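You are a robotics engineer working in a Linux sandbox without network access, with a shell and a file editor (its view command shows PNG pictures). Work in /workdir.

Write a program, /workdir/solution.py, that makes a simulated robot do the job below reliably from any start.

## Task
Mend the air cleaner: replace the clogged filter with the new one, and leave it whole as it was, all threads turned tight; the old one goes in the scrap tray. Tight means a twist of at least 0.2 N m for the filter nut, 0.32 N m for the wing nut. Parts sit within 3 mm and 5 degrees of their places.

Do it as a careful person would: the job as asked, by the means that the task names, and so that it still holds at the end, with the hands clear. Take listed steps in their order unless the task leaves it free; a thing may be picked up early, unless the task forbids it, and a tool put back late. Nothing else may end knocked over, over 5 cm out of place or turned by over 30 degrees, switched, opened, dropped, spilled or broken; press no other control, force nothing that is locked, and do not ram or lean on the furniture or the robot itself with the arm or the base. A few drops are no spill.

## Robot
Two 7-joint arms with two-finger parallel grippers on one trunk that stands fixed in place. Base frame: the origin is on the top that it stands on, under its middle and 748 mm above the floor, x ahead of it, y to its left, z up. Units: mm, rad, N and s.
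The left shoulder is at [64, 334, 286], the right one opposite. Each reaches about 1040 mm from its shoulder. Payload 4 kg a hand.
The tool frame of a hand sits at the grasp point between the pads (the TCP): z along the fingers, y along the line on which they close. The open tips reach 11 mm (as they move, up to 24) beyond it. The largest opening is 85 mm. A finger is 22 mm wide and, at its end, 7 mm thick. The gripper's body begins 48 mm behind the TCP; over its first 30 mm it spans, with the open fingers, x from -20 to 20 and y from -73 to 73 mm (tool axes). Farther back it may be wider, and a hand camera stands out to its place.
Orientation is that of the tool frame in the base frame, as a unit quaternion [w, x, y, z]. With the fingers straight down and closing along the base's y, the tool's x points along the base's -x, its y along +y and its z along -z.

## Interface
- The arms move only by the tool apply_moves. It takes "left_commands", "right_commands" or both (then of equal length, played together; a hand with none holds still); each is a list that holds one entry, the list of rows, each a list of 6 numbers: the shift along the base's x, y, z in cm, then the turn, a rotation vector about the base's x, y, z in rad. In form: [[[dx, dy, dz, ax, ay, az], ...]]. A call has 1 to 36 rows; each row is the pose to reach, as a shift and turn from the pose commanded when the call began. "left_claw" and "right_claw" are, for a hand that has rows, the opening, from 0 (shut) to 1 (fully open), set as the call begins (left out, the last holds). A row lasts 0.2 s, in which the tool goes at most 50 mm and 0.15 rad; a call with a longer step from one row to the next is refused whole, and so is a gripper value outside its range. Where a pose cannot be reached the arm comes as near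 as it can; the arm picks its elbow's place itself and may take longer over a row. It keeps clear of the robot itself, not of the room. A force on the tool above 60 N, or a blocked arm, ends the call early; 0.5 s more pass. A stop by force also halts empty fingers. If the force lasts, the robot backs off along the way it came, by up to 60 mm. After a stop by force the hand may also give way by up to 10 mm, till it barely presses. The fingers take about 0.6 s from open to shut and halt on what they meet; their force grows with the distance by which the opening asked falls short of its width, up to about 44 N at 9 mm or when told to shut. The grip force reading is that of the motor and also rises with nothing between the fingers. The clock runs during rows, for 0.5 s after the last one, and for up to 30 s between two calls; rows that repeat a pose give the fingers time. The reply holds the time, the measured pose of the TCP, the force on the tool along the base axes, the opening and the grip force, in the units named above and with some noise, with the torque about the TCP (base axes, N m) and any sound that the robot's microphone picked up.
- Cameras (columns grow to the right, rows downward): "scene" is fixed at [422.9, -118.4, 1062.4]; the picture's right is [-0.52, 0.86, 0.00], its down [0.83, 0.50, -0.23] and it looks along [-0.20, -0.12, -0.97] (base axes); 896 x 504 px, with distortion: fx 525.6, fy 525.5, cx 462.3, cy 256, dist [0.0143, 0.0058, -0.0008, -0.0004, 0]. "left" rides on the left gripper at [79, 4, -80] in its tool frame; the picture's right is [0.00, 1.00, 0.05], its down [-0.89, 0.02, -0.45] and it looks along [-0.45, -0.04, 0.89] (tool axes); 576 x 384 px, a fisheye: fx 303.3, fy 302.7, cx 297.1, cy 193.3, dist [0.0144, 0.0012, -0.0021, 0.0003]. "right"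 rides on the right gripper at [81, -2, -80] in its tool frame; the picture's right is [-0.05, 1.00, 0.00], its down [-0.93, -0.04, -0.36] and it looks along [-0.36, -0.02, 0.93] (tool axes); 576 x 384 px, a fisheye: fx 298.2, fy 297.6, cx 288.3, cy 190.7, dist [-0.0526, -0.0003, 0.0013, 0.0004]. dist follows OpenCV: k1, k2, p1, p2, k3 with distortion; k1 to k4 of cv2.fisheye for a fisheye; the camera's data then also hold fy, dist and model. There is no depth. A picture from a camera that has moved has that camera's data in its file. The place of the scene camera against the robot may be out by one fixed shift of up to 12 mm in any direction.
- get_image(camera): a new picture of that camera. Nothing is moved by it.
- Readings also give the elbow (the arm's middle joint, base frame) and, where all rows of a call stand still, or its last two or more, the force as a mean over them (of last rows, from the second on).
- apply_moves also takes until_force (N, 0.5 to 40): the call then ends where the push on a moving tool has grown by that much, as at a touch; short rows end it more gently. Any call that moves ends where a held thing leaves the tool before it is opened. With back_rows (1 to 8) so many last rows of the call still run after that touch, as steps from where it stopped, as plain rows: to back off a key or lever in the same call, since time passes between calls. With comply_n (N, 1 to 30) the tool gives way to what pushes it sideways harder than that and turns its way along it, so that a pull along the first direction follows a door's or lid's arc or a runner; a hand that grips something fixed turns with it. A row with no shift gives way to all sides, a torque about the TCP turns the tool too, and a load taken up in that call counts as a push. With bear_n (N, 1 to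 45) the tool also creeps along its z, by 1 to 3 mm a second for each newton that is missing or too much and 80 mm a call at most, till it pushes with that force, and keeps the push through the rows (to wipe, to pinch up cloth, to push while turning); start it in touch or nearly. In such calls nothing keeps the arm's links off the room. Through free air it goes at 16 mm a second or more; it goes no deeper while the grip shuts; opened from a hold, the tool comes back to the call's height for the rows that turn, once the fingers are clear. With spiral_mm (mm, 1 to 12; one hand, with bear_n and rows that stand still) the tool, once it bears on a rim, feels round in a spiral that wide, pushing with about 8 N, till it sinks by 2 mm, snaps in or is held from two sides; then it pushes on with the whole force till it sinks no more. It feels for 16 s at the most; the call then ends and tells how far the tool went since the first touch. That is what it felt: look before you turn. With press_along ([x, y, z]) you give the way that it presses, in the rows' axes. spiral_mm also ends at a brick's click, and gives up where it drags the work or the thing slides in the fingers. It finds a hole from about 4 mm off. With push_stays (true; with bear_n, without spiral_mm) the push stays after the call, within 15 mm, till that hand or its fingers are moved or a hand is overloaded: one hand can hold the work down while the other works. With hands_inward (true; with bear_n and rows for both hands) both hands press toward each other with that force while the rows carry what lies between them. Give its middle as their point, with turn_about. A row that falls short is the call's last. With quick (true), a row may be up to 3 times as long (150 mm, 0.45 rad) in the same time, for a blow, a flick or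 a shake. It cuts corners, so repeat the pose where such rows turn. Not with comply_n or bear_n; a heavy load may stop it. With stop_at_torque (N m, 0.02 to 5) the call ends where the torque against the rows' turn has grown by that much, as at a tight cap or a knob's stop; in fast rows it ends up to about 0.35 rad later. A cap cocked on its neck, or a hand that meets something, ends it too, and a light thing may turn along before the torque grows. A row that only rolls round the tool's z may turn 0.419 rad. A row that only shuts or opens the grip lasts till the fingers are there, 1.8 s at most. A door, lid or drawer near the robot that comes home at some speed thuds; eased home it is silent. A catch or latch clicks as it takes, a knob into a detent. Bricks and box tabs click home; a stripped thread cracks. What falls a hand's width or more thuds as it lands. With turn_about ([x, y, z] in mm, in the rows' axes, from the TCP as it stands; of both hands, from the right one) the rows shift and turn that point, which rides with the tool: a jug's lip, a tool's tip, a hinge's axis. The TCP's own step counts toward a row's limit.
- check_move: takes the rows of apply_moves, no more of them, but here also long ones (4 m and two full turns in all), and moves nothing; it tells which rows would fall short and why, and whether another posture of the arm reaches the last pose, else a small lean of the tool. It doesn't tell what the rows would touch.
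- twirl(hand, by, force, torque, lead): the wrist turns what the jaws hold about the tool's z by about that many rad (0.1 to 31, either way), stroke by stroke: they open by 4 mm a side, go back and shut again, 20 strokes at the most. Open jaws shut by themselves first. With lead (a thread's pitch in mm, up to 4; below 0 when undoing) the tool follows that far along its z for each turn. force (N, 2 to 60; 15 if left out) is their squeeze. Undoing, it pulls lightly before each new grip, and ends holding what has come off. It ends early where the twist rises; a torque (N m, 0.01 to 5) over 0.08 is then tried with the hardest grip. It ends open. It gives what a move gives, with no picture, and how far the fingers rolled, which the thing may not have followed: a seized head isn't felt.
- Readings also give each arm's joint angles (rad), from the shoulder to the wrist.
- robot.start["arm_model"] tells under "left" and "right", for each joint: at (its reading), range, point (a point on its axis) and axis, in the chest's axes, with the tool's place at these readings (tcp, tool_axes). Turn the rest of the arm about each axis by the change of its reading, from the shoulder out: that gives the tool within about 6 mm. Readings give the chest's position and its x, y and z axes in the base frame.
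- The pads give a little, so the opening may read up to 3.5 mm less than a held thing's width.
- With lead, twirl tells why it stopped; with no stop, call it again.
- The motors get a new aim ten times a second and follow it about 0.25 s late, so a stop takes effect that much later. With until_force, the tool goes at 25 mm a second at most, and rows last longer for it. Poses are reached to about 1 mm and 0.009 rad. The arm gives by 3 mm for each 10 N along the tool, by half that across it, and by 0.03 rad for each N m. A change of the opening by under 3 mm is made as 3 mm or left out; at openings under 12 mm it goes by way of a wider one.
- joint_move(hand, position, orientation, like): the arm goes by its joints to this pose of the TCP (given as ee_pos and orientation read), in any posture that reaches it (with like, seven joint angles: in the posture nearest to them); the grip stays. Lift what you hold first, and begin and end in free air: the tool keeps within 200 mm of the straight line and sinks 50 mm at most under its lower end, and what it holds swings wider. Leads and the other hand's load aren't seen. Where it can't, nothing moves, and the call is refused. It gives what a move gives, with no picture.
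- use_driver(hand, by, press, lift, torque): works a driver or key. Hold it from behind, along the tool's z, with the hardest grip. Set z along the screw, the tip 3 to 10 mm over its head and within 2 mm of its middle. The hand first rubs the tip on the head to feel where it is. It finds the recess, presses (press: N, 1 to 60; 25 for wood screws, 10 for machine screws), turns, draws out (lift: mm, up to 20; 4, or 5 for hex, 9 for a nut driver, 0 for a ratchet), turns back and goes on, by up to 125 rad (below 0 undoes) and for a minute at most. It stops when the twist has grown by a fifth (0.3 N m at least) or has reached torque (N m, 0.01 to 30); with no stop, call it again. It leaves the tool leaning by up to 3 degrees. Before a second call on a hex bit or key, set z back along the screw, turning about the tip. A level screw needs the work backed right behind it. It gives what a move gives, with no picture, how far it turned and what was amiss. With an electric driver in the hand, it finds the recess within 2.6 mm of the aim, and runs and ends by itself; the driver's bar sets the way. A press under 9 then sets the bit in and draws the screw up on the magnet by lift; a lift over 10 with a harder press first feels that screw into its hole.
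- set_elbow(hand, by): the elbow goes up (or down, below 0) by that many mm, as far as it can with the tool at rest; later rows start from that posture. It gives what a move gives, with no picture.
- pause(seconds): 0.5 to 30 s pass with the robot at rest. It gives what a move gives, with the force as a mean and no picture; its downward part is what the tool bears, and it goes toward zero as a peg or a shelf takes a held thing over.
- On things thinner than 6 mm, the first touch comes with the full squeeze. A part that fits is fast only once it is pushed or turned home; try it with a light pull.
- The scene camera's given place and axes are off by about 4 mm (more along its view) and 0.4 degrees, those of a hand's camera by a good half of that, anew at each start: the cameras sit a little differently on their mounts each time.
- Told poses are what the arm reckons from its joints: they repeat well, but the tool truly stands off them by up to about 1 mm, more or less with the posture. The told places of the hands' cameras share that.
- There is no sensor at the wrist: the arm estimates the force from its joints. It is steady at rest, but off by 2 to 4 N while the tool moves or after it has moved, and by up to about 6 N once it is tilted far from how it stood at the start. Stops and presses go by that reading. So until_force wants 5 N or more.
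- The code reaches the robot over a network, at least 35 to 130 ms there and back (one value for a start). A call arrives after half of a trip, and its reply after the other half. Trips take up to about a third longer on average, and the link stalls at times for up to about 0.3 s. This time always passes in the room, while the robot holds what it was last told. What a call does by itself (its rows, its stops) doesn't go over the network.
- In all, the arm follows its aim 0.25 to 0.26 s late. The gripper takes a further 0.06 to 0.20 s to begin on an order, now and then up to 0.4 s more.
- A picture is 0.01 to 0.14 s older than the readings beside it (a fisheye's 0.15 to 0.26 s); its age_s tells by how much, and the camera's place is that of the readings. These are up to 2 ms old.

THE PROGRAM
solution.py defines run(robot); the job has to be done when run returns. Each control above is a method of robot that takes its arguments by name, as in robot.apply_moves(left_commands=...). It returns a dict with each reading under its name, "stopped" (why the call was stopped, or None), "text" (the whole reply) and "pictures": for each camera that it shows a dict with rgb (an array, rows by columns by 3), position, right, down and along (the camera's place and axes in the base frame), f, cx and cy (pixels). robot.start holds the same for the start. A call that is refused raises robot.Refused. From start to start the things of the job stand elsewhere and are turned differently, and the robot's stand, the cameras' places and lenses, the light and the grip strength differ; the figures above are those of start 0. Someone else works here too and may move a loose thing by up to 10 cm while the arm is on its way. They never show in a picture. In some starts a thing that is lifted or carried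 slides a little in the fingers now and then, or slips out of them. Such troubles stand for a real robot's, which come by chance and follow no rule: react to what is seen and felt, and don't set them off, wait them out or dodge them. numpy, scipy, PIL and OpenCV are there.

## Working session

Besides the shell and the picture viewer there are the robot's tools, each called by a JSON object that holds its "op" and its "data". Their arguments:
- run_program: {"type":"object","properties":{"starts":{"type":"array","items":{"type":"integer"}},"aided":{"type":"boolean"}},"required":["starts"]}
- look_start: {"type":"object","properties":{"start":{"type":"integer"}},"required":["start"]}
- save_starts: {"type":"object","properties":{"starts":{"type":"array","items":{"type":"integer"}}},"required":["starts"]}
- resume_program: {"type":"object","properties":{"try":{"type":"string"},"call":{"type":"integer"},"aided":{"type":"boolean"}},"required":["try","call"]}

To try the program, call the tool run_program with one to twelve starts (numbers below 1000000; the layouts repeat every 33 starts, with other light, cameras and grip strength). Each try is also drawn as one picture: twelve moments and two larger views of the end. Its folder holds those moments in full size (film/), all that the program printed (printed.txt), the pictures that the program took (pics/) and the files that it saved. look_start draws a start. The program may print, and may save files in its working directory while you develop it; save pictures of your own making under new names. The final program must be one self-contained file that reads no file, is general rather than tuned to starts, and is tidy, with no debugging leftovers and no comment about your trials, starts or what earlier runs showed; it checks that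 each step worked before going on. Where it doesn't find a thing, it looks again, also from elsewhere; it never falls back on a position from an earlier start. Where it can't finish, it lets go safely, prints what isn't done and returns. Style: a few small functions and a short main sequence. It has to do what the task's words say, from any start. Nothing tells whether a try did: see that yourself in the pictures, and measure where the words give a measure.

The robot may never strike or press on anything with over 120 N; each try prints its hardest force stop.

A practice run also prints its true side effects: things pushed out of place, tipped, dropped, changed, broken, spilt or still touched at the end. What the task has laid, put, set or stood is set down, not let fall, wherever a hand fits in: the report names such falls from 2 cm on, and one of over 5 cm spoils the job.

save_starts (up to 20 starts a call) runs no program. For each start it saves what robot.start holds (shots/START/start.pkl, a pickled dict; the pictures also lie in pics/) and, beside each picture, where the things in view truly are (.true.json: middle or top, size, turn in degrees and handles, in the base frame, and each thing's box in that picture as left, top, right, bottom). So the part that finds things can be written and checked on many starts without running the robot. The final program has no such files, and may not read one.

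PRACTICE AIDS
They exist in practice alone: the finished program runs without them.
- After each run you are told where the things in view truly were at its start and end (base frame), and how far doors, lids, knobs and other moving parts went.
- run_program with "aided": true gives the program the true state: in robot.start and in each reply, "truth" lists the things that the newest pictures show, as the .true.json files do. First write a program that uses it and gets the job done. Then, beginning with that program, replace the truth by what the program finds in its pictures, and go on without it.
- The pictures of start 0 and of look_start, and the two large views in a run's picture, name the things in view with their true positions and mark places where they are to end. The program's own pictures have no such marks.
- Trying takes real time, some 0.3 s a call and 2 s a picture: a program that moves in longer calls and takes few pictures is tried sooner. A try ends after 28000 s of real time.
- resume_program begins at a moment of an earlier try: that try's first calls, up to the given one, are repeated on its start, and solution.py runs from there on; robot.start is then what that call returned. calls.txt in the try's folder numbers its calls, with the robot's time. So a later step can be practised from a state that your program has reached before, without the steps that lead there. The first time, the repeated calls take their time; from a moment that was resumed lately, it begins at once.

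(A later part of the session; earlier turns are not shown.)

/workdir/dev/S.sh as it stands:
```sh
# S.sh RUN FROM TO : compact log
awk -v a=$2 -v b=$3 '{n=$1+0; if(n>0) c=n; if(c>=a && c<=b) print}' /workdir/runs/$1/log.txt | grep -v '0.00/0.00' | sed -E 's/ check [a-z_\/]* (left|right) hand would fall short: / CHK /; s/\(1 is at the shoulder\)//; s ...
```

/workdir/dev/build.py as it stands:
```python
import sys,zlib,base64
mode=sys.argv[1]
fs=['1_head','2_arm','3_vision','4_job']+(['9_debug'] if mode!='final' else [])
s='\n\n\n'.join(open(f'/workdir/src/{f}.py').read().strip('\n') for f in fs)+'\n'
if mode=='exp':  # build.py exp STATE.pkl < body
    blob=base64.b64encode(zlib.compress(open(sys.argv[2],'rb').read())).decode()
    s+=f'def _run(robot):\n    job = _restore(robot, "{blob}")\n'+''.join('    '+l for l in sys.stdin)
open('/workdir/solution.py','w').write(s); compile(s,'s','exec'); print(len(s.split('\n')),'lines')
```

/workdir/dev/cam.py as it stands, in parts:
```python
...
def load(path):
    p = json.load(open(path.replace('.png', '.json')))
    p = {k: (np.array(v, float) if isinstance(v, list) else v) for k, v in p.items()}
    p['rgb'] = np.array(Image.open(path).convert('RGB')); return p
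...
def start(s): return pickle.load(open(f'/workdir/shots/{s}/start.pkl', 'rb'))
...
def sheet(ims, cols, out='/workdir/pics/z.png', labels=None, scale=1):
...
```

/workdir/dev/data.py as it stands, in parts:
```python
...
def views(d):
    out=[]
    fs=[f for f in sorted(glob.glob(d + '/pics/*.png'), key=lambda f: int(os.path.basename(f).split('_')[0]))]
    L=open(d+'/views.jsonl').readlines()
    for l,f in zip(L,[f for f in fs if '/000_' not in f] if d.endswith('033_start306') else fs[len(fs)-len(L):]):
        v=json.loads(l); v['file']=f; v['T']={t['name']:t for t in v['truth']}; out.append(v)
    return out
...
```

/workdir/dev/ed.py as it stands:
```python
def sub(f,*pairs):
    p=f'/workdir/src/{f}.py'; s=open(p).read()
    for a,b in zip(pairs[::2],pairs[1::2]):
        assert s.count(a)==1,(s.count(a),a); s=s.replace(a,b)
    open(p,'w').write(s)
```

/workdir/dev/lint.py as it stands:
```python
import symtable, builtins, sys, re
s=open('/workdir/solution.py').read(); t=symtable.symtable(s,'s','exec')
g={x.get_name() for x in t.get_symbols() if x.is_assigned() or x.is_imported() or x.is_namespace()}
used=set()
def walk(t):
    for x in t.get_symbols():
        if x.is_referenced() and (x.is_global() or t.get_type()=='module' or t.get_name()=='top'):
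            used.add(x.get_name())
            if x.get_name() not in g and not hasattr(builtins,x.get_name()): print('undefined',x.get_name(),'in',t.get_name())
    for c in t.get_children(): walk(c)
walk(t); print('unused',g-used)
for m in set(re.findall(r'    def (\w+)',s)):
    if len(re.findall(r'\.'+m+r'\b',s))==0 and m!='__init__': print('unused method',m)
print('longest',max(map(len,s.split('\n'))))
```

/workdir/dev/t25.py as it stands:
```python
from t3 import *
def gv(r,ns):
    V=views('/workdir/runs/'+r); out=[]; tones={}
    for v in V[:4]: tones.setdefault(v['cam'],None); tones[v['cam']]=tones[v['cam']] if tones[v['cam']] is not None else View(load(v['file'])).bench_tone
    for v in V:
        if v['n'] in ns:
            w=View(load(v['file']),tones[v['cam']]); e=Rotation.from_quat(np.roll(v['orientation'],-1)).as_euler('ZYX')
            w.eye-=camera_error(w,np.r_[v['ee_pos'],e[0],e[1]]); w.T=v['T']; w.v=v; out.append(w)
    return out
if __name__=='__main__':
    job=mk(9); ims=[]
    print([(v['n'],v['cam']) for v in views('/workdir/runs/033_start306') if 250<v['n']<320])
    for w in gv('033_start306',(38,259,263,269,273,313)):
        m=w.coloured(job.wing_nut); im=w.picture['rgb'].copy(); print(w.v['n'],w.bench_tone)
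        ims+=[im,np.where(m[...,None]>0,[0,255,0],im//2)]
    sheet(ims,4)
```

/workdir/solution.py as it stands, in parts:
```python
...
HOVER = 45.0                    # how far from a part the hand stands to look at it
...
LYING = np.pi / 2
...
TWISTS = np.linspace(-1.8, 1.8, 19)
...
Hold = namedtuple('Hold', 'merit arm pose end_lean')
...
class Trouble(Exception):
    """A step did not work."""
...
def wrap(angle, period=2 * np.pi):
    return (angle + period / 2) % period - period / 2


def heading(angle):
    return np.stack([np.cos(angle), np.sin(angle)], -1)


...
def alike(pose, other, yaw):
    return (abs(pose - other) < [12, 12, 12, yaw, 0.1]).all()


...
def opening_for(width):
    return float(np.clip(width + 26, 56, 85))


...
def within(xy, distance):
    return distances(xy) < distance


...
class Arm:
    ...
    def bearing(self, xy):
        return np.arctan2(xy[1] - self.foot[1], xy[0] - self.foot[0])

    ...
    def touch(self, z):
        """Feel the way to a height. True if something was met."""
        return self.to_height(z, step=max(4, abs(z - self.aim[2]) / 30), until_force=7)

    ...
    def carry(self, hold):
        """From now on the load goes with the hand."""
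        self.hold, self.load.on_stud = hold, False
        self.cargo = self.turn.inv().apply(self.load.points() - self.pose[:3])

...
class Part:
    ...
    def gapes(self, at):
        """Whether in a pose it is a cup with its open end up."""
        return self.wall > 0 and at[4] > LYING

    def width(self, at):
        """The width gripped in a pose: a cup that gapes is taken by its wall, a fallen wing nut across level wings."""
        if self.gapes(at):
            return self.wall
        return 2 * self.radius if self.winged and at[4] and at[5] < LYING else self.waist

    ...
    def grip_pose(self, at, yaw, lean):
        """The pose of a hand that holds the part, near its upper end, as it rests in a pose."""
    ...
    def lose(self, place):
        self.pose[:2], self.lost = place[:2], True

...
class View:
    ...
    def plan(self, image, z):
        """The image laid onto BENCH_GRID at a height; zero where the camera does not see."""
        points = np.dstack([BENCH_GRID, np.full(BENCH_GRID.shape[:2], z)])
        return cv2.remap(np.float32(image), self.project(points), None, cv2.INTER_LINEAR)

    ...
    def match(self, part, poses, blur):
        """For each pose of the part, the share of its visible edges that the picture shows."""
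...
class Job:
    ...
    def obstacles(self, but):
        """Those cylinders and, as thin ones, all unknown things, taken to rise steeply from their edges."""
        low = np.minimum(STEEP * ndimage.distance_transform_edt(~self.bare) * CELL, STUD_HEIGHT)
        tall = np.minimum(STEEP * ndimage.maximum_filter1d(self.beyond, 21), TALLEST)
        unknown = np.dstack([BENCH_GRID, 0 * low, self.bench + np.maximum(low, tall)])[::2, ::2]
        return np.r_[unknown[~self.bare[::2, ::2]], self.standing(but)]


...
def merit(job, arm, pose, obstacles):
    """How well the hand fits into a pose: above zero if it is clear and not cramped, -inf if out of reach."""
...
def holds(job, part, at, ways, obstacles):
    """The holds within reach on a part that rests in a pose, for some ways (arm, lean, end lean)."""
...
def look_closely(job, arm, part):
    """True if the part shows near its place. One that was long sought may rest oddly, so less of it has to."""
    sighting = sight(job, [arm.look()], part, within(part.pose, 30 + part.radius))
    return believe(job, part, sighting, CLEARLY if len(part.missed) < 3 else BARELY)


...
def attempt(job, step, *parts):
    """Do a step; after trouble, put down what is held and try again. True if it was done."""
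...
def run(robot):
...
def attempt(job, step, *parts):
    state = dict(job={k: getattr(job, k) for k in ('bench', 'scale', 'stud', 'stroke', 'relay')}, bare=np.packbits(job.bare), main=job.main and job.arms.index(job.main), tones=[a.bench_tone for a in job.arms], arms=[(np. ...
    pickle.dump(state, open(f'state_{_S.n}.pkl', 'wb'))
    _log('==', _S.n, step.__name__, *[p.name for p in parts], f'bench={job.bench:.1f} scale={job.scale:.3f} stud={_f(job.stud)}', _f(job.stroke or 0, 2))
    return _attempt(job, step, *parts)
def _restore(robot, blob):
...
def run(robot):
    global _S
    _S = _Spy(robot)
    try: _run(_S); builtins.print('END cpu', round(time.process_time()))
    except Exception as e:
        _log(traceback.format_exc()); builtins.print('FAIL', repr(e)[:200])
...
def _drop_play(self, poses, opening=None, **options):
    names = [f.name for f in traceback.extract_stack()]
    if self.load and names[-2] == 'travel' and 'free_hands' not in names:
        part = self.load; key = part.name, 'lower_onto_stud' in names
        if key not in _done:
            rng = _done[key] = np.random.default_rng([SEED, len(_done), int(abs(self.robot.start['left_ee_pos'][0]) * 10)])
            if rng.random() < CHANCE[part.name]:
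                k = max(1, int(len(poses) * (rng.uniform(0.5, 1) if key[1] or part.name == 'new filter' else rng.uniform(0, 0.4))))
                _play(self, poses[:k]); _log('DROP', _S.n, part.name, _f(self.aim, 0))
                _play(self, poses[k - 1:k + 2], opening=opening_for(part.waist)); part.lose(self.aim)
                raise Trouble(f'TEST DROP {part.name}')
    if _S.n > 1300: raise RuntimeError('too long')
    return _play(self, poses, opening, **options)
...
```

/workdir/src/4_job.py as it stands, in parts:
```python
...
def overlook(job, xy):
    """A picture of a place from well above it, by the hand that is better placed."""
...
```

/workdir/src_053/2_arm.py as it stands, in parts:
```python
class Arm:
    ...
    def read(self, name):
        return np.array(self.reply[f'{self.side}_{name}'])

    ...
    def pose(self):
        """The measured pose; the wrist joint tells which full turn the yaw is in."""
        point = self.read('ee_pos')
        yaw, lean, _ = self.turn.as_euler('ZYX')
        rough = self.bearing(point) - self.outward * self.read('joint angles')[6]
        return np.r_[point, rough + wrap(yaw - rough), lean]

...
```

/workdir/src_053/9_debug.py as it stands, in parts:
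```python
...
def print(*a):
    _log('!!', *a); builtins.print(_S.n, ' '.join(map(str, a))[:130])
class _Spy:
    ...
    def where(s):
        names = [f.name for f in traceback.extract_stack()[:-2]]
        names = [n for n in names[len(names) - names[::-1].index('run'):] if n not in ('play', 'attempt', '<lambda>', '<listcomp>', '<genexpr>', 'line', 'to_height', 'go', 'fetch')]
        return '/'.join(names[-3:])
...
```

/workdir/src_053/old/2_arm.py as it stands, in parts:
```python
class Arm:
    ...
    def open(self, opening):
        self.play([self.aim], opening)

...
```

```bash
cd /workdir/dev; cat > t48.py <<'E'
from t26 import *
ims=[]
for a in sys.argv[2:]:
    r,*ns=a.split(':')
    for n in ns:
        V=[v for v in views('/workdir/runs/'+r) if v['n']>=int(n)]; print(r,V[0]['n'],V[0]['where'])
        ims.append(load(V[0]['file'])['rgb'])
sheet(ims,int(sys.argv[1]))
E
python t48.py 3 055_start446:398:412 055_start461:330 055_start464:208:300 055_start467:455
```

```text
055_start446 398 look_round/overlook/look
055_start446 413 approach/look_closely/look
055_start461 330 look_round/overlook/look
055_start464 208 look_round/overlook/look
055_start464 303 look_round/overlook/look
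055_start467 455 look_round/overlook/look
```

View /workdir/pics/z.png

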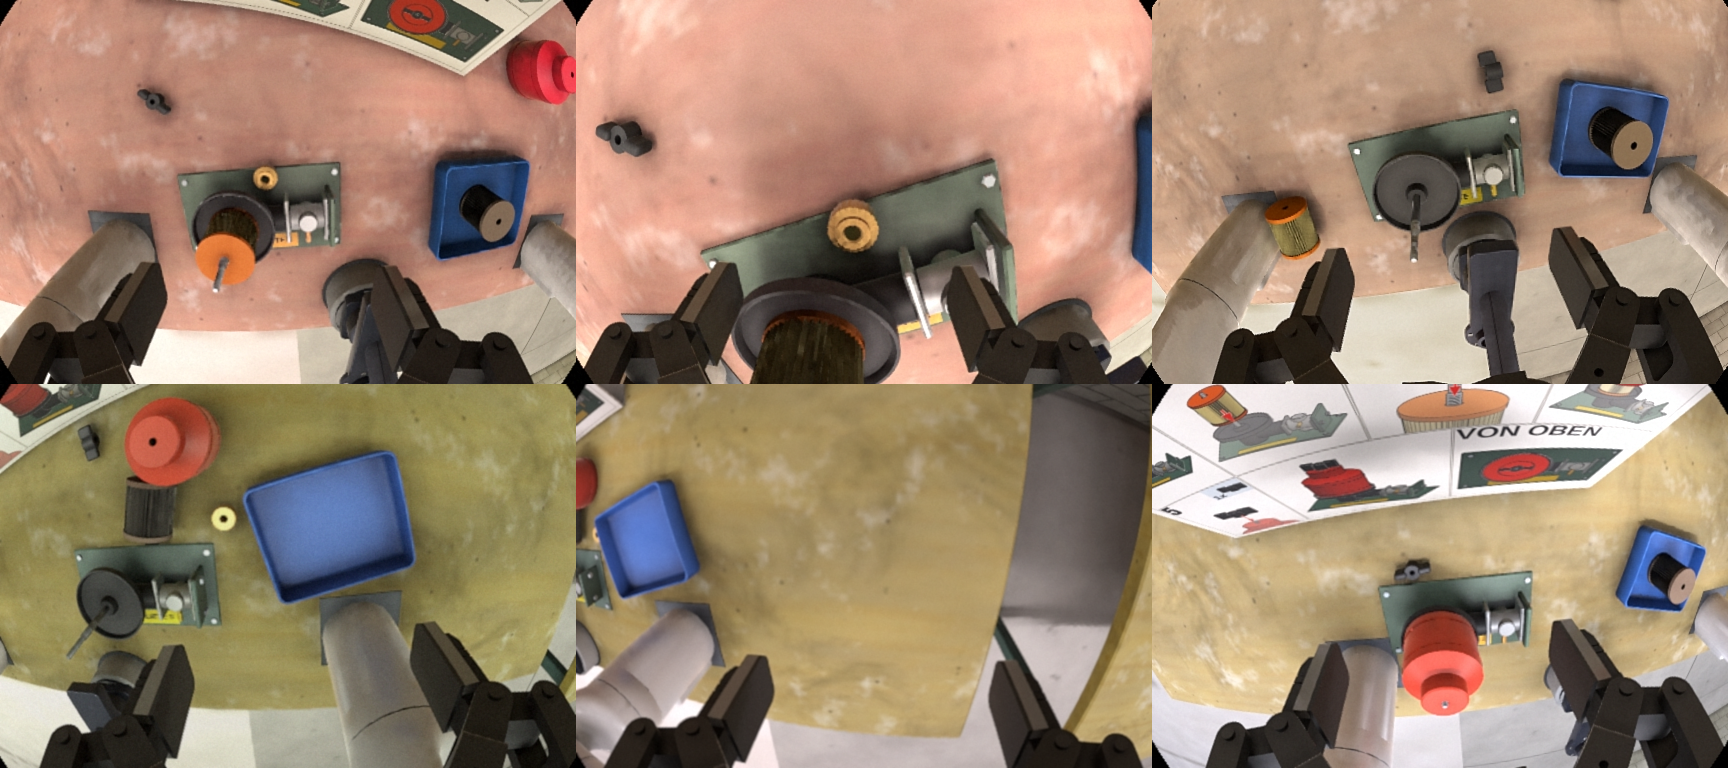

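```bash
cd /workdir; bash dev/S.sh 055_start455 940 1080 | grep -v CHK; sed -n '/^104[1-9] /p' runs/055_start455/log.txt | cut -c1-220 | head -8; for r in "055_start455 1041 1075" "055_start470 396 426"; do set -- $r; awk -v a=$2 -v b=$3 '$1>=a && $1<=b && $2=="check"' runs/$1/log.txt | sed -E 's/.*\(row ([0-9]+): ([^;]*);.*/\1 \2/' | tr '\n' ',' | sed 's/the arm would meet//g'; echo; done; grep '^==' runs/055_start470/log.txt | tail -2;  grep '^==' runs/055_start455/log.txt | tail -2; grep -l set_elbow runs/*/calls.txt | head -3
python dev/build.py exp runs/055_start470/state_$(grep '^==' runs/055_start470/log.txt | tail -2 | head -1 | cut -d' ' -f2).pkl <<'F'
arm = job.arms[0]; print(arm.read('joint angles'), arm.read('elbow'), arm.aim.round(2))
r = robot.set_elbow(hand='left', by=400); arm.reply = r; print(arm.read('joint angles'), arm.read('elbow'), arm.pose.round(2), r['stopped']); builtins.print(r['text'][-400:])
job.arms[1].parked = True
try:
    overlook(job, [130, -200]); print('fine', arm.read('joint angles'), arm.read('elbow'))
except Trouble as t: print(t)
r = robot.set_elbow(hand='left', by=400); arm.reply = r; print(arm.read('joint angles'), arm.read('elbow'), arm.pose.round(2), r['stopped']); builtins.print(r['text'][-400:])
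r = robot.set_elbow(hand='left', by=400); arm.reply = r; print(arm.read('joint angles'), arm.read('elbow'), arm.pose.round(2), r['stopped']); builtins.print(r['text'][-400:])
F
```

```text
!! put_on: the right arm has no way to where it has to go
947 1765 r set_down/travel p=239.2 240.5 123.3 y=1.27 w=47.7
948 1768 r set_down/touch p=240.0 240.2 95.3 y=1.27 w=47.7 TOUCH
949 1769 r set_down/release p=240.0 240.2 95.1 y=1.27 w=74.2
950 1770 r set_down/release p=239.5 240.2 139.8 y=1.27 w=74.2
951 1772 r look_closely/look p=239.5 240.2 139.7 y=1.27 w=85.1
952 FIT filter cover x1 0.54/1.05 at 240 241 43 yaw=0 tilt=0 1s | err=-0.2 -0.2 -0.4 yaw=140.0 tilt=0
954 1775 r approach/travel p=239.3 241.4 139.2 y=1.27 w=85.1
955 1776 r approach/touch p=239.6 241.3 139.6 y=1.27 w=85.1
956 1776 r look_closely/look p=239.6 241.3 139.6 y=1.27 w=85.1
957 FIT filter cover x1 0.53/1.03 at 239 241 43 yaw=0 tilt=0 1s | err=-0.6 0.3 -0.4 yaw=140.0 tilt=0
958 1778 r pick/align p=239.6 241.3 139.6 y=1.27 w=73.3
959 1779 r pick/align p=239.5 241.3 139.6 y=1.26 w=73.3
960 1782 r pick/touch p=239.5 241.0 94.8 y=1.26 w=73.3
961 1784 r pick/grasp p=239.6 240.9 95.1 y=1.26 w=47.7
!! put_on: the right arm has no way to where it has to go
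993 1791 r set_down/travel p=315.2 -60.4 122.6 y=0.81 w=47.7
994 1794 r set_down/touch p=315.2 -60.8 94.9 y=0.81 w=47.7 TOUCH
995 1795 r set_down/release p=315.2 -60.7 94.9 y=0.81 w=74.2
996 1796 r set_down/release p=315.1 -60.8 139.9 y=0.81 w=74.2
997 1797 r look_closely/look p=315.3 -60.8 140.0 y=0.81 w=85.1
998 FIT filter cover x1 0.53/1.05 at 315 -60 43 yaw=0 tilt=0 1s | err=0.0 -0.4 -0.4 yaw=115.0 tilt=0
1000 1802 r approach/travel p=315.1 -60.0 141.5 y=0.62 w=85.1
1001 1803 r approach/touch p=315.0 -60.0 141.4 y=0.62 w=85.1
1002 1803 r look_closely/look p=315.0 -60.0 141.4 y=0.62 w=85.1
1003 FIT filter cover x1 0.48/0.99 at 315 -61 43 yaw=0 tilt=0 1s | err=0.0 -0.6 -0.4 yaw=115.0 tilt=0
1004 1805 r pick/align p=315.0 -60.0 141.3 y=0.62 w=73.3
1005 1806 r pick/align p=314.7 -61.0 141.2 y=0.61 w=73.3
1006 1809 r pick/touch p=314.7 -60.5 94.5 y=0.61 w=73.3
1007 1811 r pick/grasp p=314.9 -60.7 94.6 y=0.61 w=46.7
!! put_on: the right arm has no way to where it has to go
1039 1816 r set_down/travel p=297.5 15.3 127.0 y=0.78 w=2.6 q=1.7 0.8 1.2 1.9 2.3 -1.1 -2.5 stopped in row 6 (right hand): the held thing left the too
1040 1817 r travel p=297.3 15.5 127.1 y=0.78 w=73.3
!! put_on: the filter cover slipped out of the hand
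1042 1820 r overlook/travel p=337.7 -30.1 250.9 y=-0.00 w=73.3
1043 1821 r overlook/look p=337.8 -29.6 250.8 y=-0.00 w=85.1
!! put_on: the right arm has no way to where it has to go
1076 1825 r overlook/travel p=337.8 -29.6 250.9 y=-0.00 w=85.1
1077 1826 r overlook/look p=337.7 -29.6 250.9 y=-0.00 w=85.1
1042 1820 r overlook/travel/_drop_play p=337.7 -30.1 250.9 y=-0.00 F=0 -1 -1 Tz=-0.09 w=73.3
1043 1821 r overlook/look/_drop_play p=337.8 -29.6 250.8 y=-0.00 F=1 -1 -1 Tz=-0.09 w=85.1
1045 check overlook/travel/count_reachable right hand would fall short: row 28.. (row 28: joint 6.. at its end (1 is at the shoulder); short by 6.0 mm and 0.0 rad; another posture of the arm re
1046 check overlook/travel/count_reachable right hand would fall short: row 28.. (row 28: joint 6.. at its end (1 is at the shoulder); short by 6.0 mm and 0.0 rad; another posture of the arm re
1047 check overlook/travel/count_reachable right hand would fall short: row 28.. (row 28: joint 6.. at its end (1 is at the shoulder); short by 6.0 mm and 0.0 rad; another posture of the arm re
1048 check overlook/travel/count_reachable right hand would fall short: row 35 (row 35: joint 6.. at its end (1 is at the shoulder); short by 3.0 mm and 0.035 rad; another posture of the arm re
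1049 check overlook/travel/count_reachable right hand would fall short: row 28.. (row 28: joint 6.. at its end (1 is at the shoulder); short by 6.0 mm and 0.0 rad; another posture of the arm re
28 joint 6.. at its end (1 is at the shoulder),28 joint 6.. at its end (1 is at the shoulder),28 joint 6.. at its end (1 is at the shoulder),35 joint 6.. at its end (1 is at the shoulder),28 joint 6.. at its end (1 is at the shoulder),28 joint 6.. at its end (1 is at the shoulder),28 joint 6.. at its end (1 is at the shoulder),28 joint 6.. at its end (1 is at the shoulder),35 joint 6.. at its end (1 is at the shoulder),28 joint 6.. at its end (1 is at the shoulder),28 joint 6.. at its end (1 is at the shoulder),28 joint 6.. at its end (1 is at the shoulder),35 joint 6.. at its end (1 is at the shoulder),28 joint 6.. at its end (1 is at the shoulder),28 joint 6.. at its end (1 is at the shoulder),34 joint 6.. at its end (1 is at the shoulder),34 joint 6.. at its end (1 is at the shoulder),34 joint 6.. at its end (1 is at the shoulder),34 joint 6.. at its end (1 is at the shoulder),34 joint 6.. at its end (1 is at the shoulder),34 joint 6.. at its end (1 is at the shoulder),34 joint 6.. at its end (1 is at the shoulder),34 joint 6.. at its end (1 is at the shoulder),34 joint 6.. at its end (1 is at the shoulder),34 joint 6.. at its end (1 is at the shoulder),34 joint 6.. at its end (1 is at the shoulder),34 joint 6.. at its end (1 is at the shoulder),34 joint 6.. at its end (1 is at the shoulder),34 joint 6.. at its end (1 is at the shoulder),34 joint 6.. at its end (1 is at the shoulder),
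13  the robot's body,3  the robot's body,31  the robot's body,31  the robot's body,3  the robot's body,11  the robot's body,3  the robot's body,31  the robot's body,31  the robot's body,3  the robot's body,16  the robot's body,3  the robot's body,31  the robot's body,31  the robot's body,3  the robot's body,13  the robot's body,3  the robot's body,3  the robot's body,31  the robot's body,3  the robot's body,18  the robot's body,31  the robot's body,9  the robot's body,3  the robot's body,3  the robot's body,31  the robot's body,31  the robot's body,31  the robot's body,31  the robot's body,3  the robot's body,13  the robot's body,
== 253 scrap clogged filter bench=-0.1 scale=1.077 stud=149.6 120.8 -0.20 2.95
== 665 withdraw bench=-0.1 scale=1.077 stud=149.6 120.8 -0.20 2.95
== 842 put_on filter cover bench=-6.2 scale=1.037 stud=147.3 64.9 -0.22 2.92
== 1278 withdraw bench=-6.2 scale=1.037 stud=147.3 64.9 -0.22 2.92
runs/009_start15/calls.txt
runs/010_start15/calls.txt
runs/017_start106/calls.txt
1285 lines
```

{"op": "resume_program", "data": {"try": "055_start470", "call": 395, "aided": true}}

```text
start 470: the program ran to its end; ended at 724 s after 33 calls; force stops 0; side effects: none; picture: runs/056_start470/film.png
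truly, at the start (base frame, mm): new filter middle [119.0, 229.0, 32.0], turned 70.0 degrees; filter cover middle [149.0, 120.0, 102.0], turned -94.0 degrees; wing nut middle [149.0, 120.0, 165.0], turned -127.0 degrees; cleaner scrap top [90.0, -156.0, 4.0], turned -90.0 degrees; leaflet middle [442.0, -17.0, 132.0], turned -91.0 degrees
truly, at the end (base frame, mm): new filter middle [119.0, 229.0, 32.0], turned 70.0 degrees; filter cover middle [360.0, -346.0, 50.0], turned -97.0 degrees; filter nut middle [274.0, 78.0, 8.0], turned 43.0 degrees; wing nut middle [240.0, 299.0, 11.0], turned -117.0 degrees; clogged filter middle [90.0, -156.0, 36.0], turned -50.0 degrees; cleaner scrap top [91.0, -156.0, 4.0], turned -90.0 degrees; scrap tray middle [91.0, -156.0, 18.0], turned -90.0 degrees; leaflet middle [442.0, -17.0, 132.0], turned -91.0 degrees
0 [ 1.988  0.724  0.785  1.66   2.553 -1.011 -2.836] [-48.1  69.  597.9] [  89.   -156.    117.8    -1.31    0.  ]
1 [ 1.862  0.667  0.562  1.655  2.719 -0.944 -2.976] [ -8.9  76.  614. ] [  89.1  -156.1   117.9    -1.31    0.  ] None
pos: [198.8, -699.7, 399.0]
right_orientation: [-0.002, 0.827, -0.563, 0.001]
right_contact_force: [0.5, 1.3, 1.3]
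right_ft_torque: [-0.2, -0.21, 0.05]
right_grip_width: 85.2
right_finger_force: 0.1
right_joint angles: [-1.21, 0.192, 0.01, 1.347, -0.005, 1.6, 0.023]
right_elbow: [82.9, -407.0, 699.1]
chest position: [-0.1, 0.1, 285.9]
chest axes: [[1.0, 0.0, 0.0], [0.0, 1.0, 0.0], [0.0, 0.0, 1.0]]
31 the left arm has no way to where it has to go
32 [ 1.794  0.648  0.45   1.653  2.801 -0.922 -3.047] [  8.9  79.1 620.1] [  88.9  -156.2   118.     -1.31    0.  ] None
os: [198.8, -699.7, 399.0]
right_orientation: [-0.002, 0.827, -0.563, 0.001]
right_contact_force: [0.3, 1.2, 1.3]
right_ft_torque: [-0.19, -0.23, 0.05]
right_grip_width: 85.2
right_finger_force: 0.1
right_joint angles: [-1.21, 0.192, 0.01, 1.347, -0.005, 1.6, 0.023]
right_elbow: [82.9, -407.0, 699.1]
chest position: [-0.1, 0.1, 285.9]
chest axes: [[1.0, 0.0, 0.0], [0.0, 1.0, 0.0], [0.0, 0.0, 1.0]]
33 [ 1.794  0.648  0.45   1.653  2.801 -0.922 -3.047] [  8.9  79.1 620.1] [  88.9  -156.    117.8    -1.31    0.  ] None
: [198.8, -699.7, 399.0]
right_orientation: [-0.002, 0.827, -0.563, 0.001]
right_contact_force: [0.4, 1.5, 1.3]
right_ft_torque: [-0.22, -0.21, 0.05]
right_grip_width: 85.2
right_finger_force: 0.1
right_joint angles: [-1.21, 0.192, 0.01, 1.347, -0.005, 1.602, 0.023]
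right_elbow: [82.9, -407.0, 699.1]
chest position: [-0.1, 0.1, 285.9]
chest axes: [[1.0, 0.0, 0.0], [0.0, 1.0, 0.0], [0.0, 0.0, 1.0]]
END cpu 1
```

```bash
cd /workdir; cat runs/04[3-6]*/log.txt runs/05[0-4]*/log.txt | grep -o ' q=[-0-9. ]*' | awk '{a=$5<0?-$5:$5; h[int(a*5)/5]++} END{for(k in h) print k,h[k]}' | sort -n | tr '\n' ','; cd dev; python - <<'E'
from ed import sub
sub('2_arm','''        """If the shoulder has turned over backwards, bring it round again, high above the bench."""
        joints = self.read('joint angles')
        if joints[1] > 0 or abs(joints[2]) < 1:
''','''        """If the shoulder or the wrist has turned over, bring it round again, high above the bench."""
        joints = self.read('joint angles')
        if (joints[1] > 0 or abs(joints[2]) < 1) and abs(joints[4]) < 1.8:
''',
"self.read('grip_width') < self.load.least_opening","not self.load.fills(self.read('grip_width'))",
"if not 0 < self.read('grip_width') - part.least_opening < (36 if part.winged else 18):","if not part.fills(self.read('grip_width')):",
"# poses to which no way was found","# poses that could not be reached, or were of no use")
sub('3_vision','''    def width(self, at):
        """The width gripped in a pose: a cup that gapes is taken by its wall, a fallen wing nut across level wings."""
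        if self.gapes(at):
            return self.wall
        return 2 * self.radius if self.winged and at[4] and at[5] < LYING else self.waist

    @property
    def least_opening(self):
        """Fingers that shut further than this do not hold the part."""
        return min(self.waist, self.width(self.pose)) - 6
''','''    def width(self, at, yaw):
        """The width that a hand at a yaw grips of the part in a pose; a cup that gapes is taken by its wall."""
        if self.gapes(at):
            return self.wall
        if crosswise(at, yaw):
            return self.height if at[4] == LYING else self.waist
        return 2 * self.radius if self.winged and at[5] < LYING else self.waist

    def fills(self, opening):
        """Whether fingers that halt at an opening can have the part between them."""
        widths = [self.width(self.pose, self.pose[3] + turn) for turn in (0, np.pi / 2)]
        return min(widths) - 6 < opening < max(widths) + 12
''',
'''            xy = at[:2] + (0 if self.tight else self.height / 2 - 8) * heading(at[3])''',
'''            xy = at[:2] + (0 if self.tight or crosswise(at, yaw) else self.height / 2 - 8) * heading(at[3])''',
"tip_depth(self.width(at), lean)","tip_depth(self.width(at, yaw), lean)",
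"sum(0.2 * within(xy, 30)","sum(0.1 * within(xy, 30)")
sub('1_head','''def tip_depth(''','''def crosswise(pose, yaw):
    return abs(wrap(yaw - pose[3], np.pi)) > np.pi / 4


def tip_depth(''')
sub('4_job','''    for arm, lean, end_lean in ways:
        twists = TWISTS
        if part.winged or at[4] == LYING:
            turns = [0] if at[4] == LYING and lean != end_lean else [0, np.pi] if at[4] else [np.pi / 2, -np.pi / 2]
            twists = wrap(at[3] - arm.bearing(at) + np.array(turns))
        for yaw in arm.bearing(at) + twists:
            pose = part.grip_pose(at, yaw, lean)
            hold = Hold(merit(job, arm, pose, obstacles), arm, pose, end_lean)
            if np.isfinite(hold.merit):
''','''    oblong = part.winged or at[4] == LYING
    for arm, lean, end_lean in ways:
        quarters = np.array([0, 1, 2, 3] if lean == end_lean else [0] if at[4] == LYING else [0, 2])
        for yaw in arm.bearing(at) + (wrap(at[3] + quarters * np.pi / 2 - arm.bearing(at)) if oblong else TWISTS):
            pose = part.grip_pose(at, yaw, lean)
            makeshift = oblong and crosswise(at, yaw) == bool(at[4])
            hold = Hold(merit(job, arm, pose, obstacles) - 25 * makeshift, arm, pose, end_lean)
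            if np.isfinite(hold.merit) and part.width(at, yaw) < 75:
''',
'''    """Bring a hand over a loose part and look. Returns the hold on it, or None if it is not as it was."""''',
'''    """Bring a hand over a loose part and look. Returns the hold on it, or None if it cannot be taken as planned."""''',
'''    if plan.arm.touch(plan.pose[2] + HOVER):
        plan.arm.barred.append(plan.pose)
        raise Trouble(f'something is in the way to the {part.name}')
    if not look_closely(job, plan.arm, part) or part.pose[4] != tilt:
        return None
    found = holds(job, part, part.pose, [(plan.arm, plan.pose[4], plan.end_lean)], job.obstacles(part))
    return next((hold for hold in found if alike(hold.pose, plan.pose, 0.15)), None)
''','''    if plan.arm.touch(plan.pose[2] + HOVER) or not look_closely(job, plan.arm, part):
        plan.arm.barred.append(plan.pose)
        return None
    found = holds(job, part, part.pose, [(plan.arm, plan.pose[4], plan.end_lean)], job.obstacles(part))
    return next((hold for hold in found if part.pose[4] == tilt and alike(hold.pose, plan.pose, 0.15)), None)
''',
"opening=opening_for(part.width(part.pose)))","opening=min(part.width(part.pose, hold.pose[3]) + 18, 85))",
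'''                arm.carry(hold)
                return arm
''','''                arm.carry(hold)
                return arm
            arm.barred.append(hold.pose)
''')
E
cd ..; python dev/build.py final; python dev/lint.py
cat > dev/multi.py <<'E'
# multi.py RUN:CALL ... : one solution.py that carries on the step under way at each of these moments
import sys,zlib,base64,os,re,subprocess
subprocess.run(['python','/workdir/dev/build.py','debug'])
D={}
for a in sys.argv[1:]:
    r,n=a.split(':'); n=int(n)
    l=[l for l in open(f'/workdir/runs/{r}/log.txt') if l.startswith('==') and int(l.split()[1])<=n][-1]
    m=re.match(r'== (\d+) (\w+) (.*) bench',l)
    clock=float([l for l in open(f'/workdir/runs/{r}/calls.txt') if l.split()[0]==str(n)][0].split()[1])
    D[clock]=(m[2],m[3],base64.b64encode(zlib.compress(open(f'/workdir/runs/{r}/state_{m[1]}.pkl','rb').read())).decode()); print(a,clock,m[2],m[3])
open('/workdir/solution.py','a').write(f'''_D = {D!r}
def _run(robot):
    step, name, blob = _D[min(_D, key=lambda c: abs(c - robot.start['clock']))]
    job = _restore(robot, blob); part = next(p for p in job.parts if p.name == name)
    if name != 'wing nut': part.lose(job.main.aim); part.on_stud = False
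    for a in job.arms: a.parked = abs(a.aim[1]) > 690
    def stop(job, part): raise RuntimeError('GOT IT')
    def look(job, arm, part, f=look_closely):
        if _S.n > 350: raise RuntimeError('too long')
        return f(job, arm, part)
    globals().update(lower_onto_stud=stop, look_closely=look)
    print('ok', attempt(job, globals()[step], part))
''')
E
python dev/multi.py 055_start446:394 055_start461:326 055_start467:439 055_start470:395; grep '^==' runs/055_start467/log.txt | tail -2
```

```text
0 1670,0.2 978,0.4 567,0.6 433,0.8 397,1 39,1.2 4,1215 lines
unused {'run'}
longest 120
1279 lines
055_start446:394 694.8 put_on filter nut
055_start461:326 601.5 put_on new filter
055_start467:439 866.4 put_on wing nut
055_start470:395 719.1 scrap clogged filter
== 439 put_on wing nut bench=-0.8 scale=1.002 stud=141.6 216.7 -1.97 1.17
== 653 withdraw bench=-0.8 scale=1.002 stud=141.6 216.7 -1.97 1.17
```

{"op": "resume_program", "data": {"try": "055_start470", "call": 395, "aided": true}}

```text
start 470: the program ran to its end; ended at 833 s after 60 calls; force stops 0; side effects: none; picture: runs/057_start470/film.png
truly, at the start (base frame, mm): new filter middle [119.0, 229.0, 32.0], turned 70.0 degrees; filter cover middle [149.0, 120.0, 102.0], turned -94.0 degrees; wing nut middle [149.0, 120.0, 165.0], turned -127.0 degrees; cleaner scrap top [90.0, -156.0, 4.0], turned -90.0 degrees; leaflet middle [442.0, -17.0, 132.0], turned -91.0 degrees
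truly, at the end (base frame, mm): new filter middle [119.0, 229.0, 32.0], turned 70.0 degrees; filter cover middle [360.0, -346.0, 50.0], turned -97.0 degrees; filter nut middle [274.0, 78.0, 8.0], turned 43.0 degrees; wing nut middle [240.0, 299.0, 11.0], turned -117.0 degrees; clogged filter middle [90.0, -156.0, 36.0], turned -50.0 degrees; cleaner scrap top [91.0, -156.0, 4.0], turned -90.0 degrees; leaflet middle [442.0, -17.0, 132.0], turned -91.0 degrees; scrap tray middle [91.0, -156.0, 18.0], turned -90.0 degrees
60 ok True
END cpu 76
```

{"op": "resume_program", "data": {"try": "055_start446", "call": 394, "aided": true}}

```text
start 446: the program ran to its end; ended at 1576 s after 406 calls; force stops 0; side effects: none; picture: runs/058_start446/film.png
truly, at the start (base frame, mm): new filter middle [220.0, 385.0, 28.0], turned 139.0 degrees; filter cover middle [121.0, 164.0, 91.0], turned -85.0 degrees; wing nut middle [121.0, 164.0, 147.0], turned -85.0 degrees; cleaner scrap top [139.0, -148.0, 3.0], turned -83.0 degrees; leaflet middle [428.0, 75.0, 122.0], turned -102.0 degrees; scrap tray middle [139.0, -148.0, 16.0], turned -83.0 degrees
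truly, at the end (base frame, mm): new filter middle [121.0, 165.0, 75.0], turned 97.0 degrees; filter cover middle [331.0, -209.0, 45.0], turned -84.0 degrees; filter nut middle [169.0, 131.0, 11.0], turned -29.0 degrees; wing nut middle [256.0, 256.0, 9.0], turned 52.0 degrees; clogged filter middle [138.0, -148.0, 32.0], turned -69.0 degrees; leaflet middle [428.0, 75.0, 122.0], turned -102.0 degrees; scrap tray middle [139.0, -148.0, 16.0], turned -83.0 degrees
115 put_on: the filter nut could not be picked up
154 put_on: the right arm has no way to where it has to go
264 put_on: the filter nut could not be picked up
FAIL RuntimeError('too long')
```

{"op": "resume_program", "data": {"try": "055_start461", "call": 326, "aided": true}}

```text
start 461: the program ran to its end; ended at 642 s after 384 calls; force stops 0; side effects: none; picture: runs/059_start461/film.png
truly, at the start (base frame, mm): new filter middle [223.0, 270.0, 31.0], turned 148.0 degrees; filter cover middle [120.0, 77.0, 100.0], turned -83.0 degrees; wing nut middle [120.0, 77.0, 161.0], turned -83.0 degrees; cleaner scrap top [167.0, -173.0, 3.0], turned -95.0 degrees; leaflet middle [448.0, 10.0, 131.0], turned -96.0 degrees
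truly, at the end (base frame, mm): new filter middle [71.0, 253.0, 29.0], turned -89.0 degrees; filter cover middle [302.0, -511.0, 49.0], turned 97.0 degrees; filter nut middle [370.0, 155.0, 8.0], turned -40.0 degrees; wing nut middle [240.0, -17.0, 9.0], turned -169.0 degrees; clogged filter middle [165.0, -175.0, 35.0], turned -52.0 degrees; cleaner scrap top [167.0, -173.0, 3.0], turned -95.0 degrees; leaflet middle [462.0, 6.0, 131.0], turned -99.0 degrees; scrap tray middle [167.0, -173.0, 18.0], turned -95.0 degrees
38 put_on: the right arm has no way to where it has to go
68 put_on: the right arm has no way to where it has to go
98 put_on: the right arm has no way to where it has to go
128 put_on: the right arm has no way to where it has to go
166 put_on: the right arm has no way to where it has to go
196 put_on: the right arm has no way to where it has to go
226 put_on: the right arm has no way to where it has to go
256 put_on: the right arm has no way to where it has to go
294 put_on: the right arm has no way to where it has to go
324 put_on: the right arm has no way to where it has to go
354 put_on: the right arm has no way to where it has to go
384 put_on: the right arm has no way to where it has to go
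384 ok False
END cpu 9
```

{"op": "resume_program", "data": {"try": "055_start467", "call": 439, "aided": true}}

```text
start 467: the program ran to its end; ended at 944 s after 40 calls; force stops 0; side effects: cleaner knob is still touched; picture: runs/060_start467/film.png
truly, at the start (base frame, mm): new filter middle [252.0, 529.0, 29.0], turned -31.0 degrees; filter cover middle [141.0, 217.0, 94.0], turned -90.0 degrees; wing nut middle [141.0, 217.0, 151.0], turned -90.0 degrees; cleaner scrap top [179.0, -128.0, 3.0], turned -104.0 degrees; leaflet middle [397.0, 247.0, 141.0], turned -88.0 degrees
truly, at the end (base frame, mm): new filter middle [142.0, 217.0, 77.0], turned 7.0 degrees; filter cover middle [140.0, 217.0, 94.0], turned -90.0 degrees; wing nut middle [226.0, 32.0, 9.0], turned 156.0 degrees; clogged filter middle [178.0, -129.0, 33.0], turned -84.0 degrees; cleaner scrap top [179.0, -128.0, 3.0], turned -104.0 degrees; scrap tray middle [179.0, -128.0, 16.0], turned -104.0 degrees; leaflet middle [398.0, 247.0, 141.0], turned -88.0 degrees
FAIL RuntimeError('GOT IT')
```

```bash
cd /workdir; for r in 057_start470 060_start467; do bash dev/S.sh $r 0 400 130 | grep -v 'align\|/look \|CHK' | head -32; echo; done; bash dev/S.sh 058_start446 0 410 110 | grep  'TOUCH' | head -50; grep check runs/059_start461/log.txt | sed -E 's/.*\(row ([0-9]+): ([^;]*);.*/\2/' | sort | uniq -c
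```

```text
== 0 scrap clogged filter bench=-0.1 scale=1.077 stud=149.6 120.8 -0.20 2.95
1 722 l overlook/travel/unwind p=88.4 -155.8 360.0 y=-1.31 w=85.2
2 joint_move {'hand': 'left', 'position': [258.91518984661263, 79.33538891920531, 380.0], 'orientation': [5.5136483084885744e-17, 
4 737 l look_round/overlook/travel p=199.9 -198.1 262.9 y=-0.01 w=85.2 q=1.6 0.6 0.5 1.2 -0.3 1.4 -1.1
8 740 l look_round/overlook/travel p=200.5 -107.3 262.6 y=-0.00 w=85.2 q=1.6 0.4 0.5 1.5 -0.2 1.3 -1.1
12 747 l overlook/park/travel p=200.3 699.6 399.2 y=1.19 w=85.2 q=1.0 -0.5 1.6 1.4 0.5 1.7 -0.5
14 750 r look_round/overlook/travel p=238.8 -744.2 263.0 y=0.00 w=85.2 q=-1.3 0.4 -0.2 1.5 0.1 1.2 1.1
18 752 r look_round/overlook/travel p=238.7 -654.5 263.2 y=-0.00 w=85.2 q=-1.2 0.2 -0.2 1.8 0.0 1.2 1.0
20 FIT clogged filter x2 0.37/0.29 at 155 -573 30 yaw=72 tilt=90 9s | err=64.6 -416.6 -5.9 yaw=-50.0 tilt=0
22 763 r look_round/overlook/travel p=205.0 -615.6 263.4 y=-0.00 w=85.2 q=-1.3 0.1 -0.2 1.9 0.0 1.1 1.1
26 766 r look_round/overlook/travel p=253.4 -584.9 263.2 y=-0.00 w=85.2 q=-1.1 0.1 -0.2 1.9 0.0 1.1 0.9
28 FIT clogged filter x2 0.45/0.32 at -23 -536 30 yaw=88 tilt=90 11s | err=-113.2 -380.2 -5.9 yaw=-50.0 tilt=0
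30 779 r look_round/overlook/travel p=339.0 -604.6 286.3 y=-0.00 w=85.2 q=-1.1 0.2 -0.3 1.7 0.1 1.2 0.7
34 782 r look_round/overlook/travel p=339.6 -514.9 263.0 y=-0.00 w=85.2 q=-0.9 0.1 -0.4 1.9 0.1 1.1 0.5
36 FIT clogged filter x2 0.23/0.15 at 216 -556 30 yaw=84 tilt=90 10s | err=126.5 -400.1 -5.9 yaw=-50.0 tilt=0
38 796 r look_round/overlook/travel p=379.6 -318.3 262.8 y=0.00 w=85.2 q=-0.5 0.1 -0.6 1.9 0.1 1.1 -0.1
42 799 r look_round/overlook/travel p=324.1 -150.0 263.0 y=-0.00 w=85.2 q=-0.2 0.2 -0.9 1.9 0.1 1.1 -0.7
44 FIT clogged filter x2 0.72/0.62 at 89 -153 36 yaw=0 tilt=0 12s | err=-1.3 2.6 0.2 yaw=-50.0 tilt=0
46 814 r look_round/overlook/travel p=380.0 -324.7 263.1 y=-0.00 w=85.2 q=-0.6 0.1 -0.6 1.9 0.1 1.1 -0.1
50 817 r look_round/overlook/travel p=362.5 -226.8 263.0 y=0.00 w=85.2 q=-0.3 0.1 -0.7 1.9 0.1 1.1 -0.4
52 FIT clogged filter x2 0.65/0.50 at 89 -153 36 yaw=0 tilt=0 10s | err=-1.4 3.2 0.2 yaw=-50.0 tilt=0
54 830 r look_round/overlook/travel p=201.0 -43.0 263.1 y=-0.00 w=85.2 q=0.2 0.2 -1.0 1.9 0.2 1.1 -1.3
58 832 r look_round/overlook/travel p=199.8 45.4 262.6 y=-0.00 w=85.2 q=0.6 0.4 -0.9 1.7 0.3 1.2 -1.6
60 FIT clogged filter x2 0.86/0.65 at 89 -155 36 yaw=0 tilt=0 15s | err=-0.8 1.0 0.2 yaw=-50.0 tilt=0
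60 FIT clogged filter x2 0.37/0.07 at 150 105 78 yaw=-8 tilt=29 3s | err=60.3 261.0 42.5 yaw=-50.0 tilt=0
!! ok True

== 0 put_on wing nut bench=-0.8 scale=1.002 stud=141.6 216.7 -1.97 1.17
2 870 r pick/approach/travel p=216.5 240.2 181.0 y=1.75 w=85.3 q=1.0 0.9 -0.7 1.1 0.5 1.3 0.1
3 874 r pick/approach/touch p=216.9 241.0 126.9 y=1.74 w=85.3 TOUCH
5 879 r pick/approach/travel p=216.4 240.0 88.0 y=0.18 w=85.3 q=1.2 0.9 -0.3 1.2 0.3 1.0 -1.3
6 881 r pick/approach/touch p=216.2 239.5 69.9 y=0.18 w=85.3
8 FIT wing nut x1 0.76/1.10 at 216 240 9 yaw=8 tilt=0 1s | err=0.4 -0.8 0.2 yaw=99.0 tilt=0
11 888 r put_on/pick/touch p=216.8 241.7 36.3 y=0.14 w=62.4 TOUCH
12 889 r _run/put_on/pick p=216.3 240.7 39.8 y=0.14 w=62.4
14 894 r pick/approach/travel p=215.6 244.3 183.0 y=1.71 l=0.20 w=85.3 q=1.2 1.0 -0.5 0.8 0.5 1.7 0.2
15 898 r pick/approach/touch p=216.6 245.3 125.1 y=1.71 l=0.20 w=85.3 TOUCH
17 903 r pick/approach/travel p=220.1 241.3 100.7 y=0.14 l=0.21 w=85.3 q=1.1 1.0 -0.3 1.1 0.1 1.2 -1.2
18 905 r pick/approach/touch p=219.6 241.1 69.7 y=0.14 l=0.21 w=85.3
20 FIT wing nut x1 0.78/1.13 at 216 240 9 yaw=9 tilt=0 1s | err=0.3 -0.6 0.2 yaw=99.0 tilt=0
23 912 r put_on/pick/touch p=220.1 241.1 25.2 y=0.15 l=0.19 w=62.4
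24 914 r put_on/pick/grasp p=220.2 241.2 25.6 y=0.15 l=0.19 w=44.0
26 922 r stow/set_down/travel p=226.2 34.0 53.6 y=1.14 l=0.20 w=44.0 q=0.8 0.8 -0.6 1.8 0.5 0.9 -0.4
27 924 r stow/set_down/touch p=227.0 34.2 25.5 y=1.14 l=0.20 w=44.0 TOUCH
28 925 r stow/set_down/release p=227.1 34.2 25.4 y=1.14 l=0.20 w=70.7
29 926 r stow/set_down/release p=230.7 41.8 70.1 y=1.14 l=0.20 w=70.7
31 FIT wing nut x1 0.77/1.13 at 225 31 9 yaw=66 tilt=0 1s | err=0.4 -0.1 0.2 yaw=156.0 tilt=0
33 935 r pick/approach/travel p=225.3 30.7 69.9 y=-0.42 w=85.3 q=1.0 0.6 -0.2 2.0 0.2 0.6 -1.8
34 936 r pick/approach/touch p=225.3 30.7 70.4 y=-0.42 w=85.3
36 FIT wing nut x1 0.66/0.86 at 225 31 9 yaw=65 tilt=0 1s | err=0.4 -0.2 0.2 yaw=156.0 tilt=0
39 943 r put_on/pick/touch p=225.8 31.2 25.1 y=-0.43 w=35.6
40 944 r put_on/pick/grasp p=225.9 31.3 25.1 y=-0.43 w=18.1
Traceback (most recent call last):
  File "solution.py", line 1276, in run
    try: _run(_S); builtins.print('END cpu', round(time.process_time()))
         ~~~~^^^^
  File "solution.py", line 1290, in _run
    print('ok', attempt(job, globals()[step], part))
                ~~~~~~~^^^^^^^^^^^^^^^^^^^^^^^^^^^^

11 709 r pick/approach/touch p=168.2 129.9 114.1 y=1.54 w=85.1 TOUCH
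14 718 r pick/approach/touch p=168.6 131.2 114.0 y=0.34 w=85.1 TOUCH
29 754 l put_on/pick/touch p=173.6 131.3 71.4 y=-0.08 l=0.60 w=43.9 TOUCH
41 783 r put_on/pick/touch p=174.8 131.7 71.9 y=-0.05 l=0.60 w=43.6 TOUCH
54 814 l put_on/pick/touch p=173.4 129.2 67.8 y=-0.87 l=0.60 w=43.2 TOUCH
63 828 l put_on/pick/touch p=170.4 125.6 73.3 y=-1.26 l=0.60 w=43.9 TOUCH
75 859 r put_on/pick/touch p=177.1 133.6 76.7 y=0.34 l=0.58 w=43.9 TOUCH
88 890 l put_on/pick/touch p=173.6 130.2 56.9 y=-0.48 l=0.60 w=43.6 TOUCH
100 919 r put_on/pick/touch p=173.5 130.7 65.7 y=-0.45 l=0.60 w=43.2 TOUCH
111 946 l put_on/pick/touch p=173.6 132.4 76.4 y=0.31 l=0.60 w=43.2 TOUCH
115 956 l pick/approach/touch p=163.2 119.9 108.1 y=-1.70 l=0.60 w=85.1 TOUCH
118 963 l pick/approach/touch p=160.4 121.8 119.0 y=-2.09 l=0.60 w=85.1 TOUCH
124 989 r pick/approach/touch p=170.8 136.2 119.1 y=0.75 l=0.60 w=85.1 TOUCH
165 1021 l put_on/pick/touch p=172.4 130.9 71.9 y=-0.08 l=0.40 w=43.9 TOUCH
177 1050 r put_on/pick/touch p=172.5 132.0 70.7 y=-0.25 l=0.40 w=43.2 TOUCH
189 1079 l put_on/pick/touch p=171.4 128.7 69.4 y=-0.87 l=0.40 w=43.9 TOUCH
196 1103 r pick/approach/touch p=172.5 144.0 151.6 y=1.14 l=0.60 w=85.1 TOUCH
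208 1135 l put_on/pick/touch p=170.9 128.1 73.3 y=-1.26 l=0.40 w=43.2 TOUCH
220 1165 r put_on/pick/touch p=174.6 132.4 73.8 y=0.15 l=0.40 w=43.2 TOUCH
229 1179 r put_on/pick/touch p=171.4 132.1 74.4 y=0.14 l=0.20 w=43.6 TOUCH
238 1194 r put_on/pick/touch p=171.2 133.2 53.5 y=-0.46 l=0.20 w=43.6 TOUCH
249 1223 l put_on/pick/touch p=172.8 130.7 57.6 y=-0.48 l=0.40 w=43.6 TOUCH
253 1232 l pick/approach/touch p=160.0 127.8 151.8 y=-2.48 l=0.60 w=85.1 TOUCH
261 1262 r pick/approach/touch p=170.9 137.0 114.5 y=0.55 l=0.40 w=85.1 TOUCH
264 1270 r pick/approach/touch p=164.7 129.6 113.1 y=1.55 l=-0.20 w=85.1 TOUCH
267 1279 r pick/approach/touch p=155.2 134.0 113.5 y=-3.14 l=0.60 w=85.1 TOUCH
270 1289 r pick/approach/touch p=165.4 123.5 107.4 y=1.55 l=-0.60 w=85.1 TOUCH
275 1308 r pick/approach/touch p=169.2 135.6 114.5 y=0.55 l=0.20 w=85.1 TOUCH
278 1316 r pick/approach/touch p=163.8 127.2 115.2 y=1.35 l=-0.40 w=85.1 TOUCH
284 1336 l pick/approach/touch p=164.3 127.0 116.4 y=-1.88 l=0.40 w=85.1 TOUCH
295 1364 r put_on/pick/touch p=168.3 132.4 73.9 y=-0.26 w=43.9 TOUCH
399 1545 l pick/approach/touch p=365.7 186.6 212.8 y=-0.36 l=0.58 w=85.1 TOUCH
    249 the arm would meet the other arm
    111 the arm would meet the robot's body
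```

```bash
cd /workdir; cp -r src src_060; sed -i "s/if n not in ('play',/if n not in ('play', '_drop_play',/" src/9_debug.py; sed -i 's/_S.n > 1300/_S.n > 950/' dev/drops.txt; python dev/build.py final; cp solution.py final_060.py; python dev/build.py debug; (echo "SEED = 2; CHANCE = {'wing nut': .5, 'filter nut': .6, 'filter cover': .5, 'new filter': .7, 'clogged filter': .7}"; cat dev/drops.txt) >> solution.py
```

```text
1215 lines
1279 lines
```

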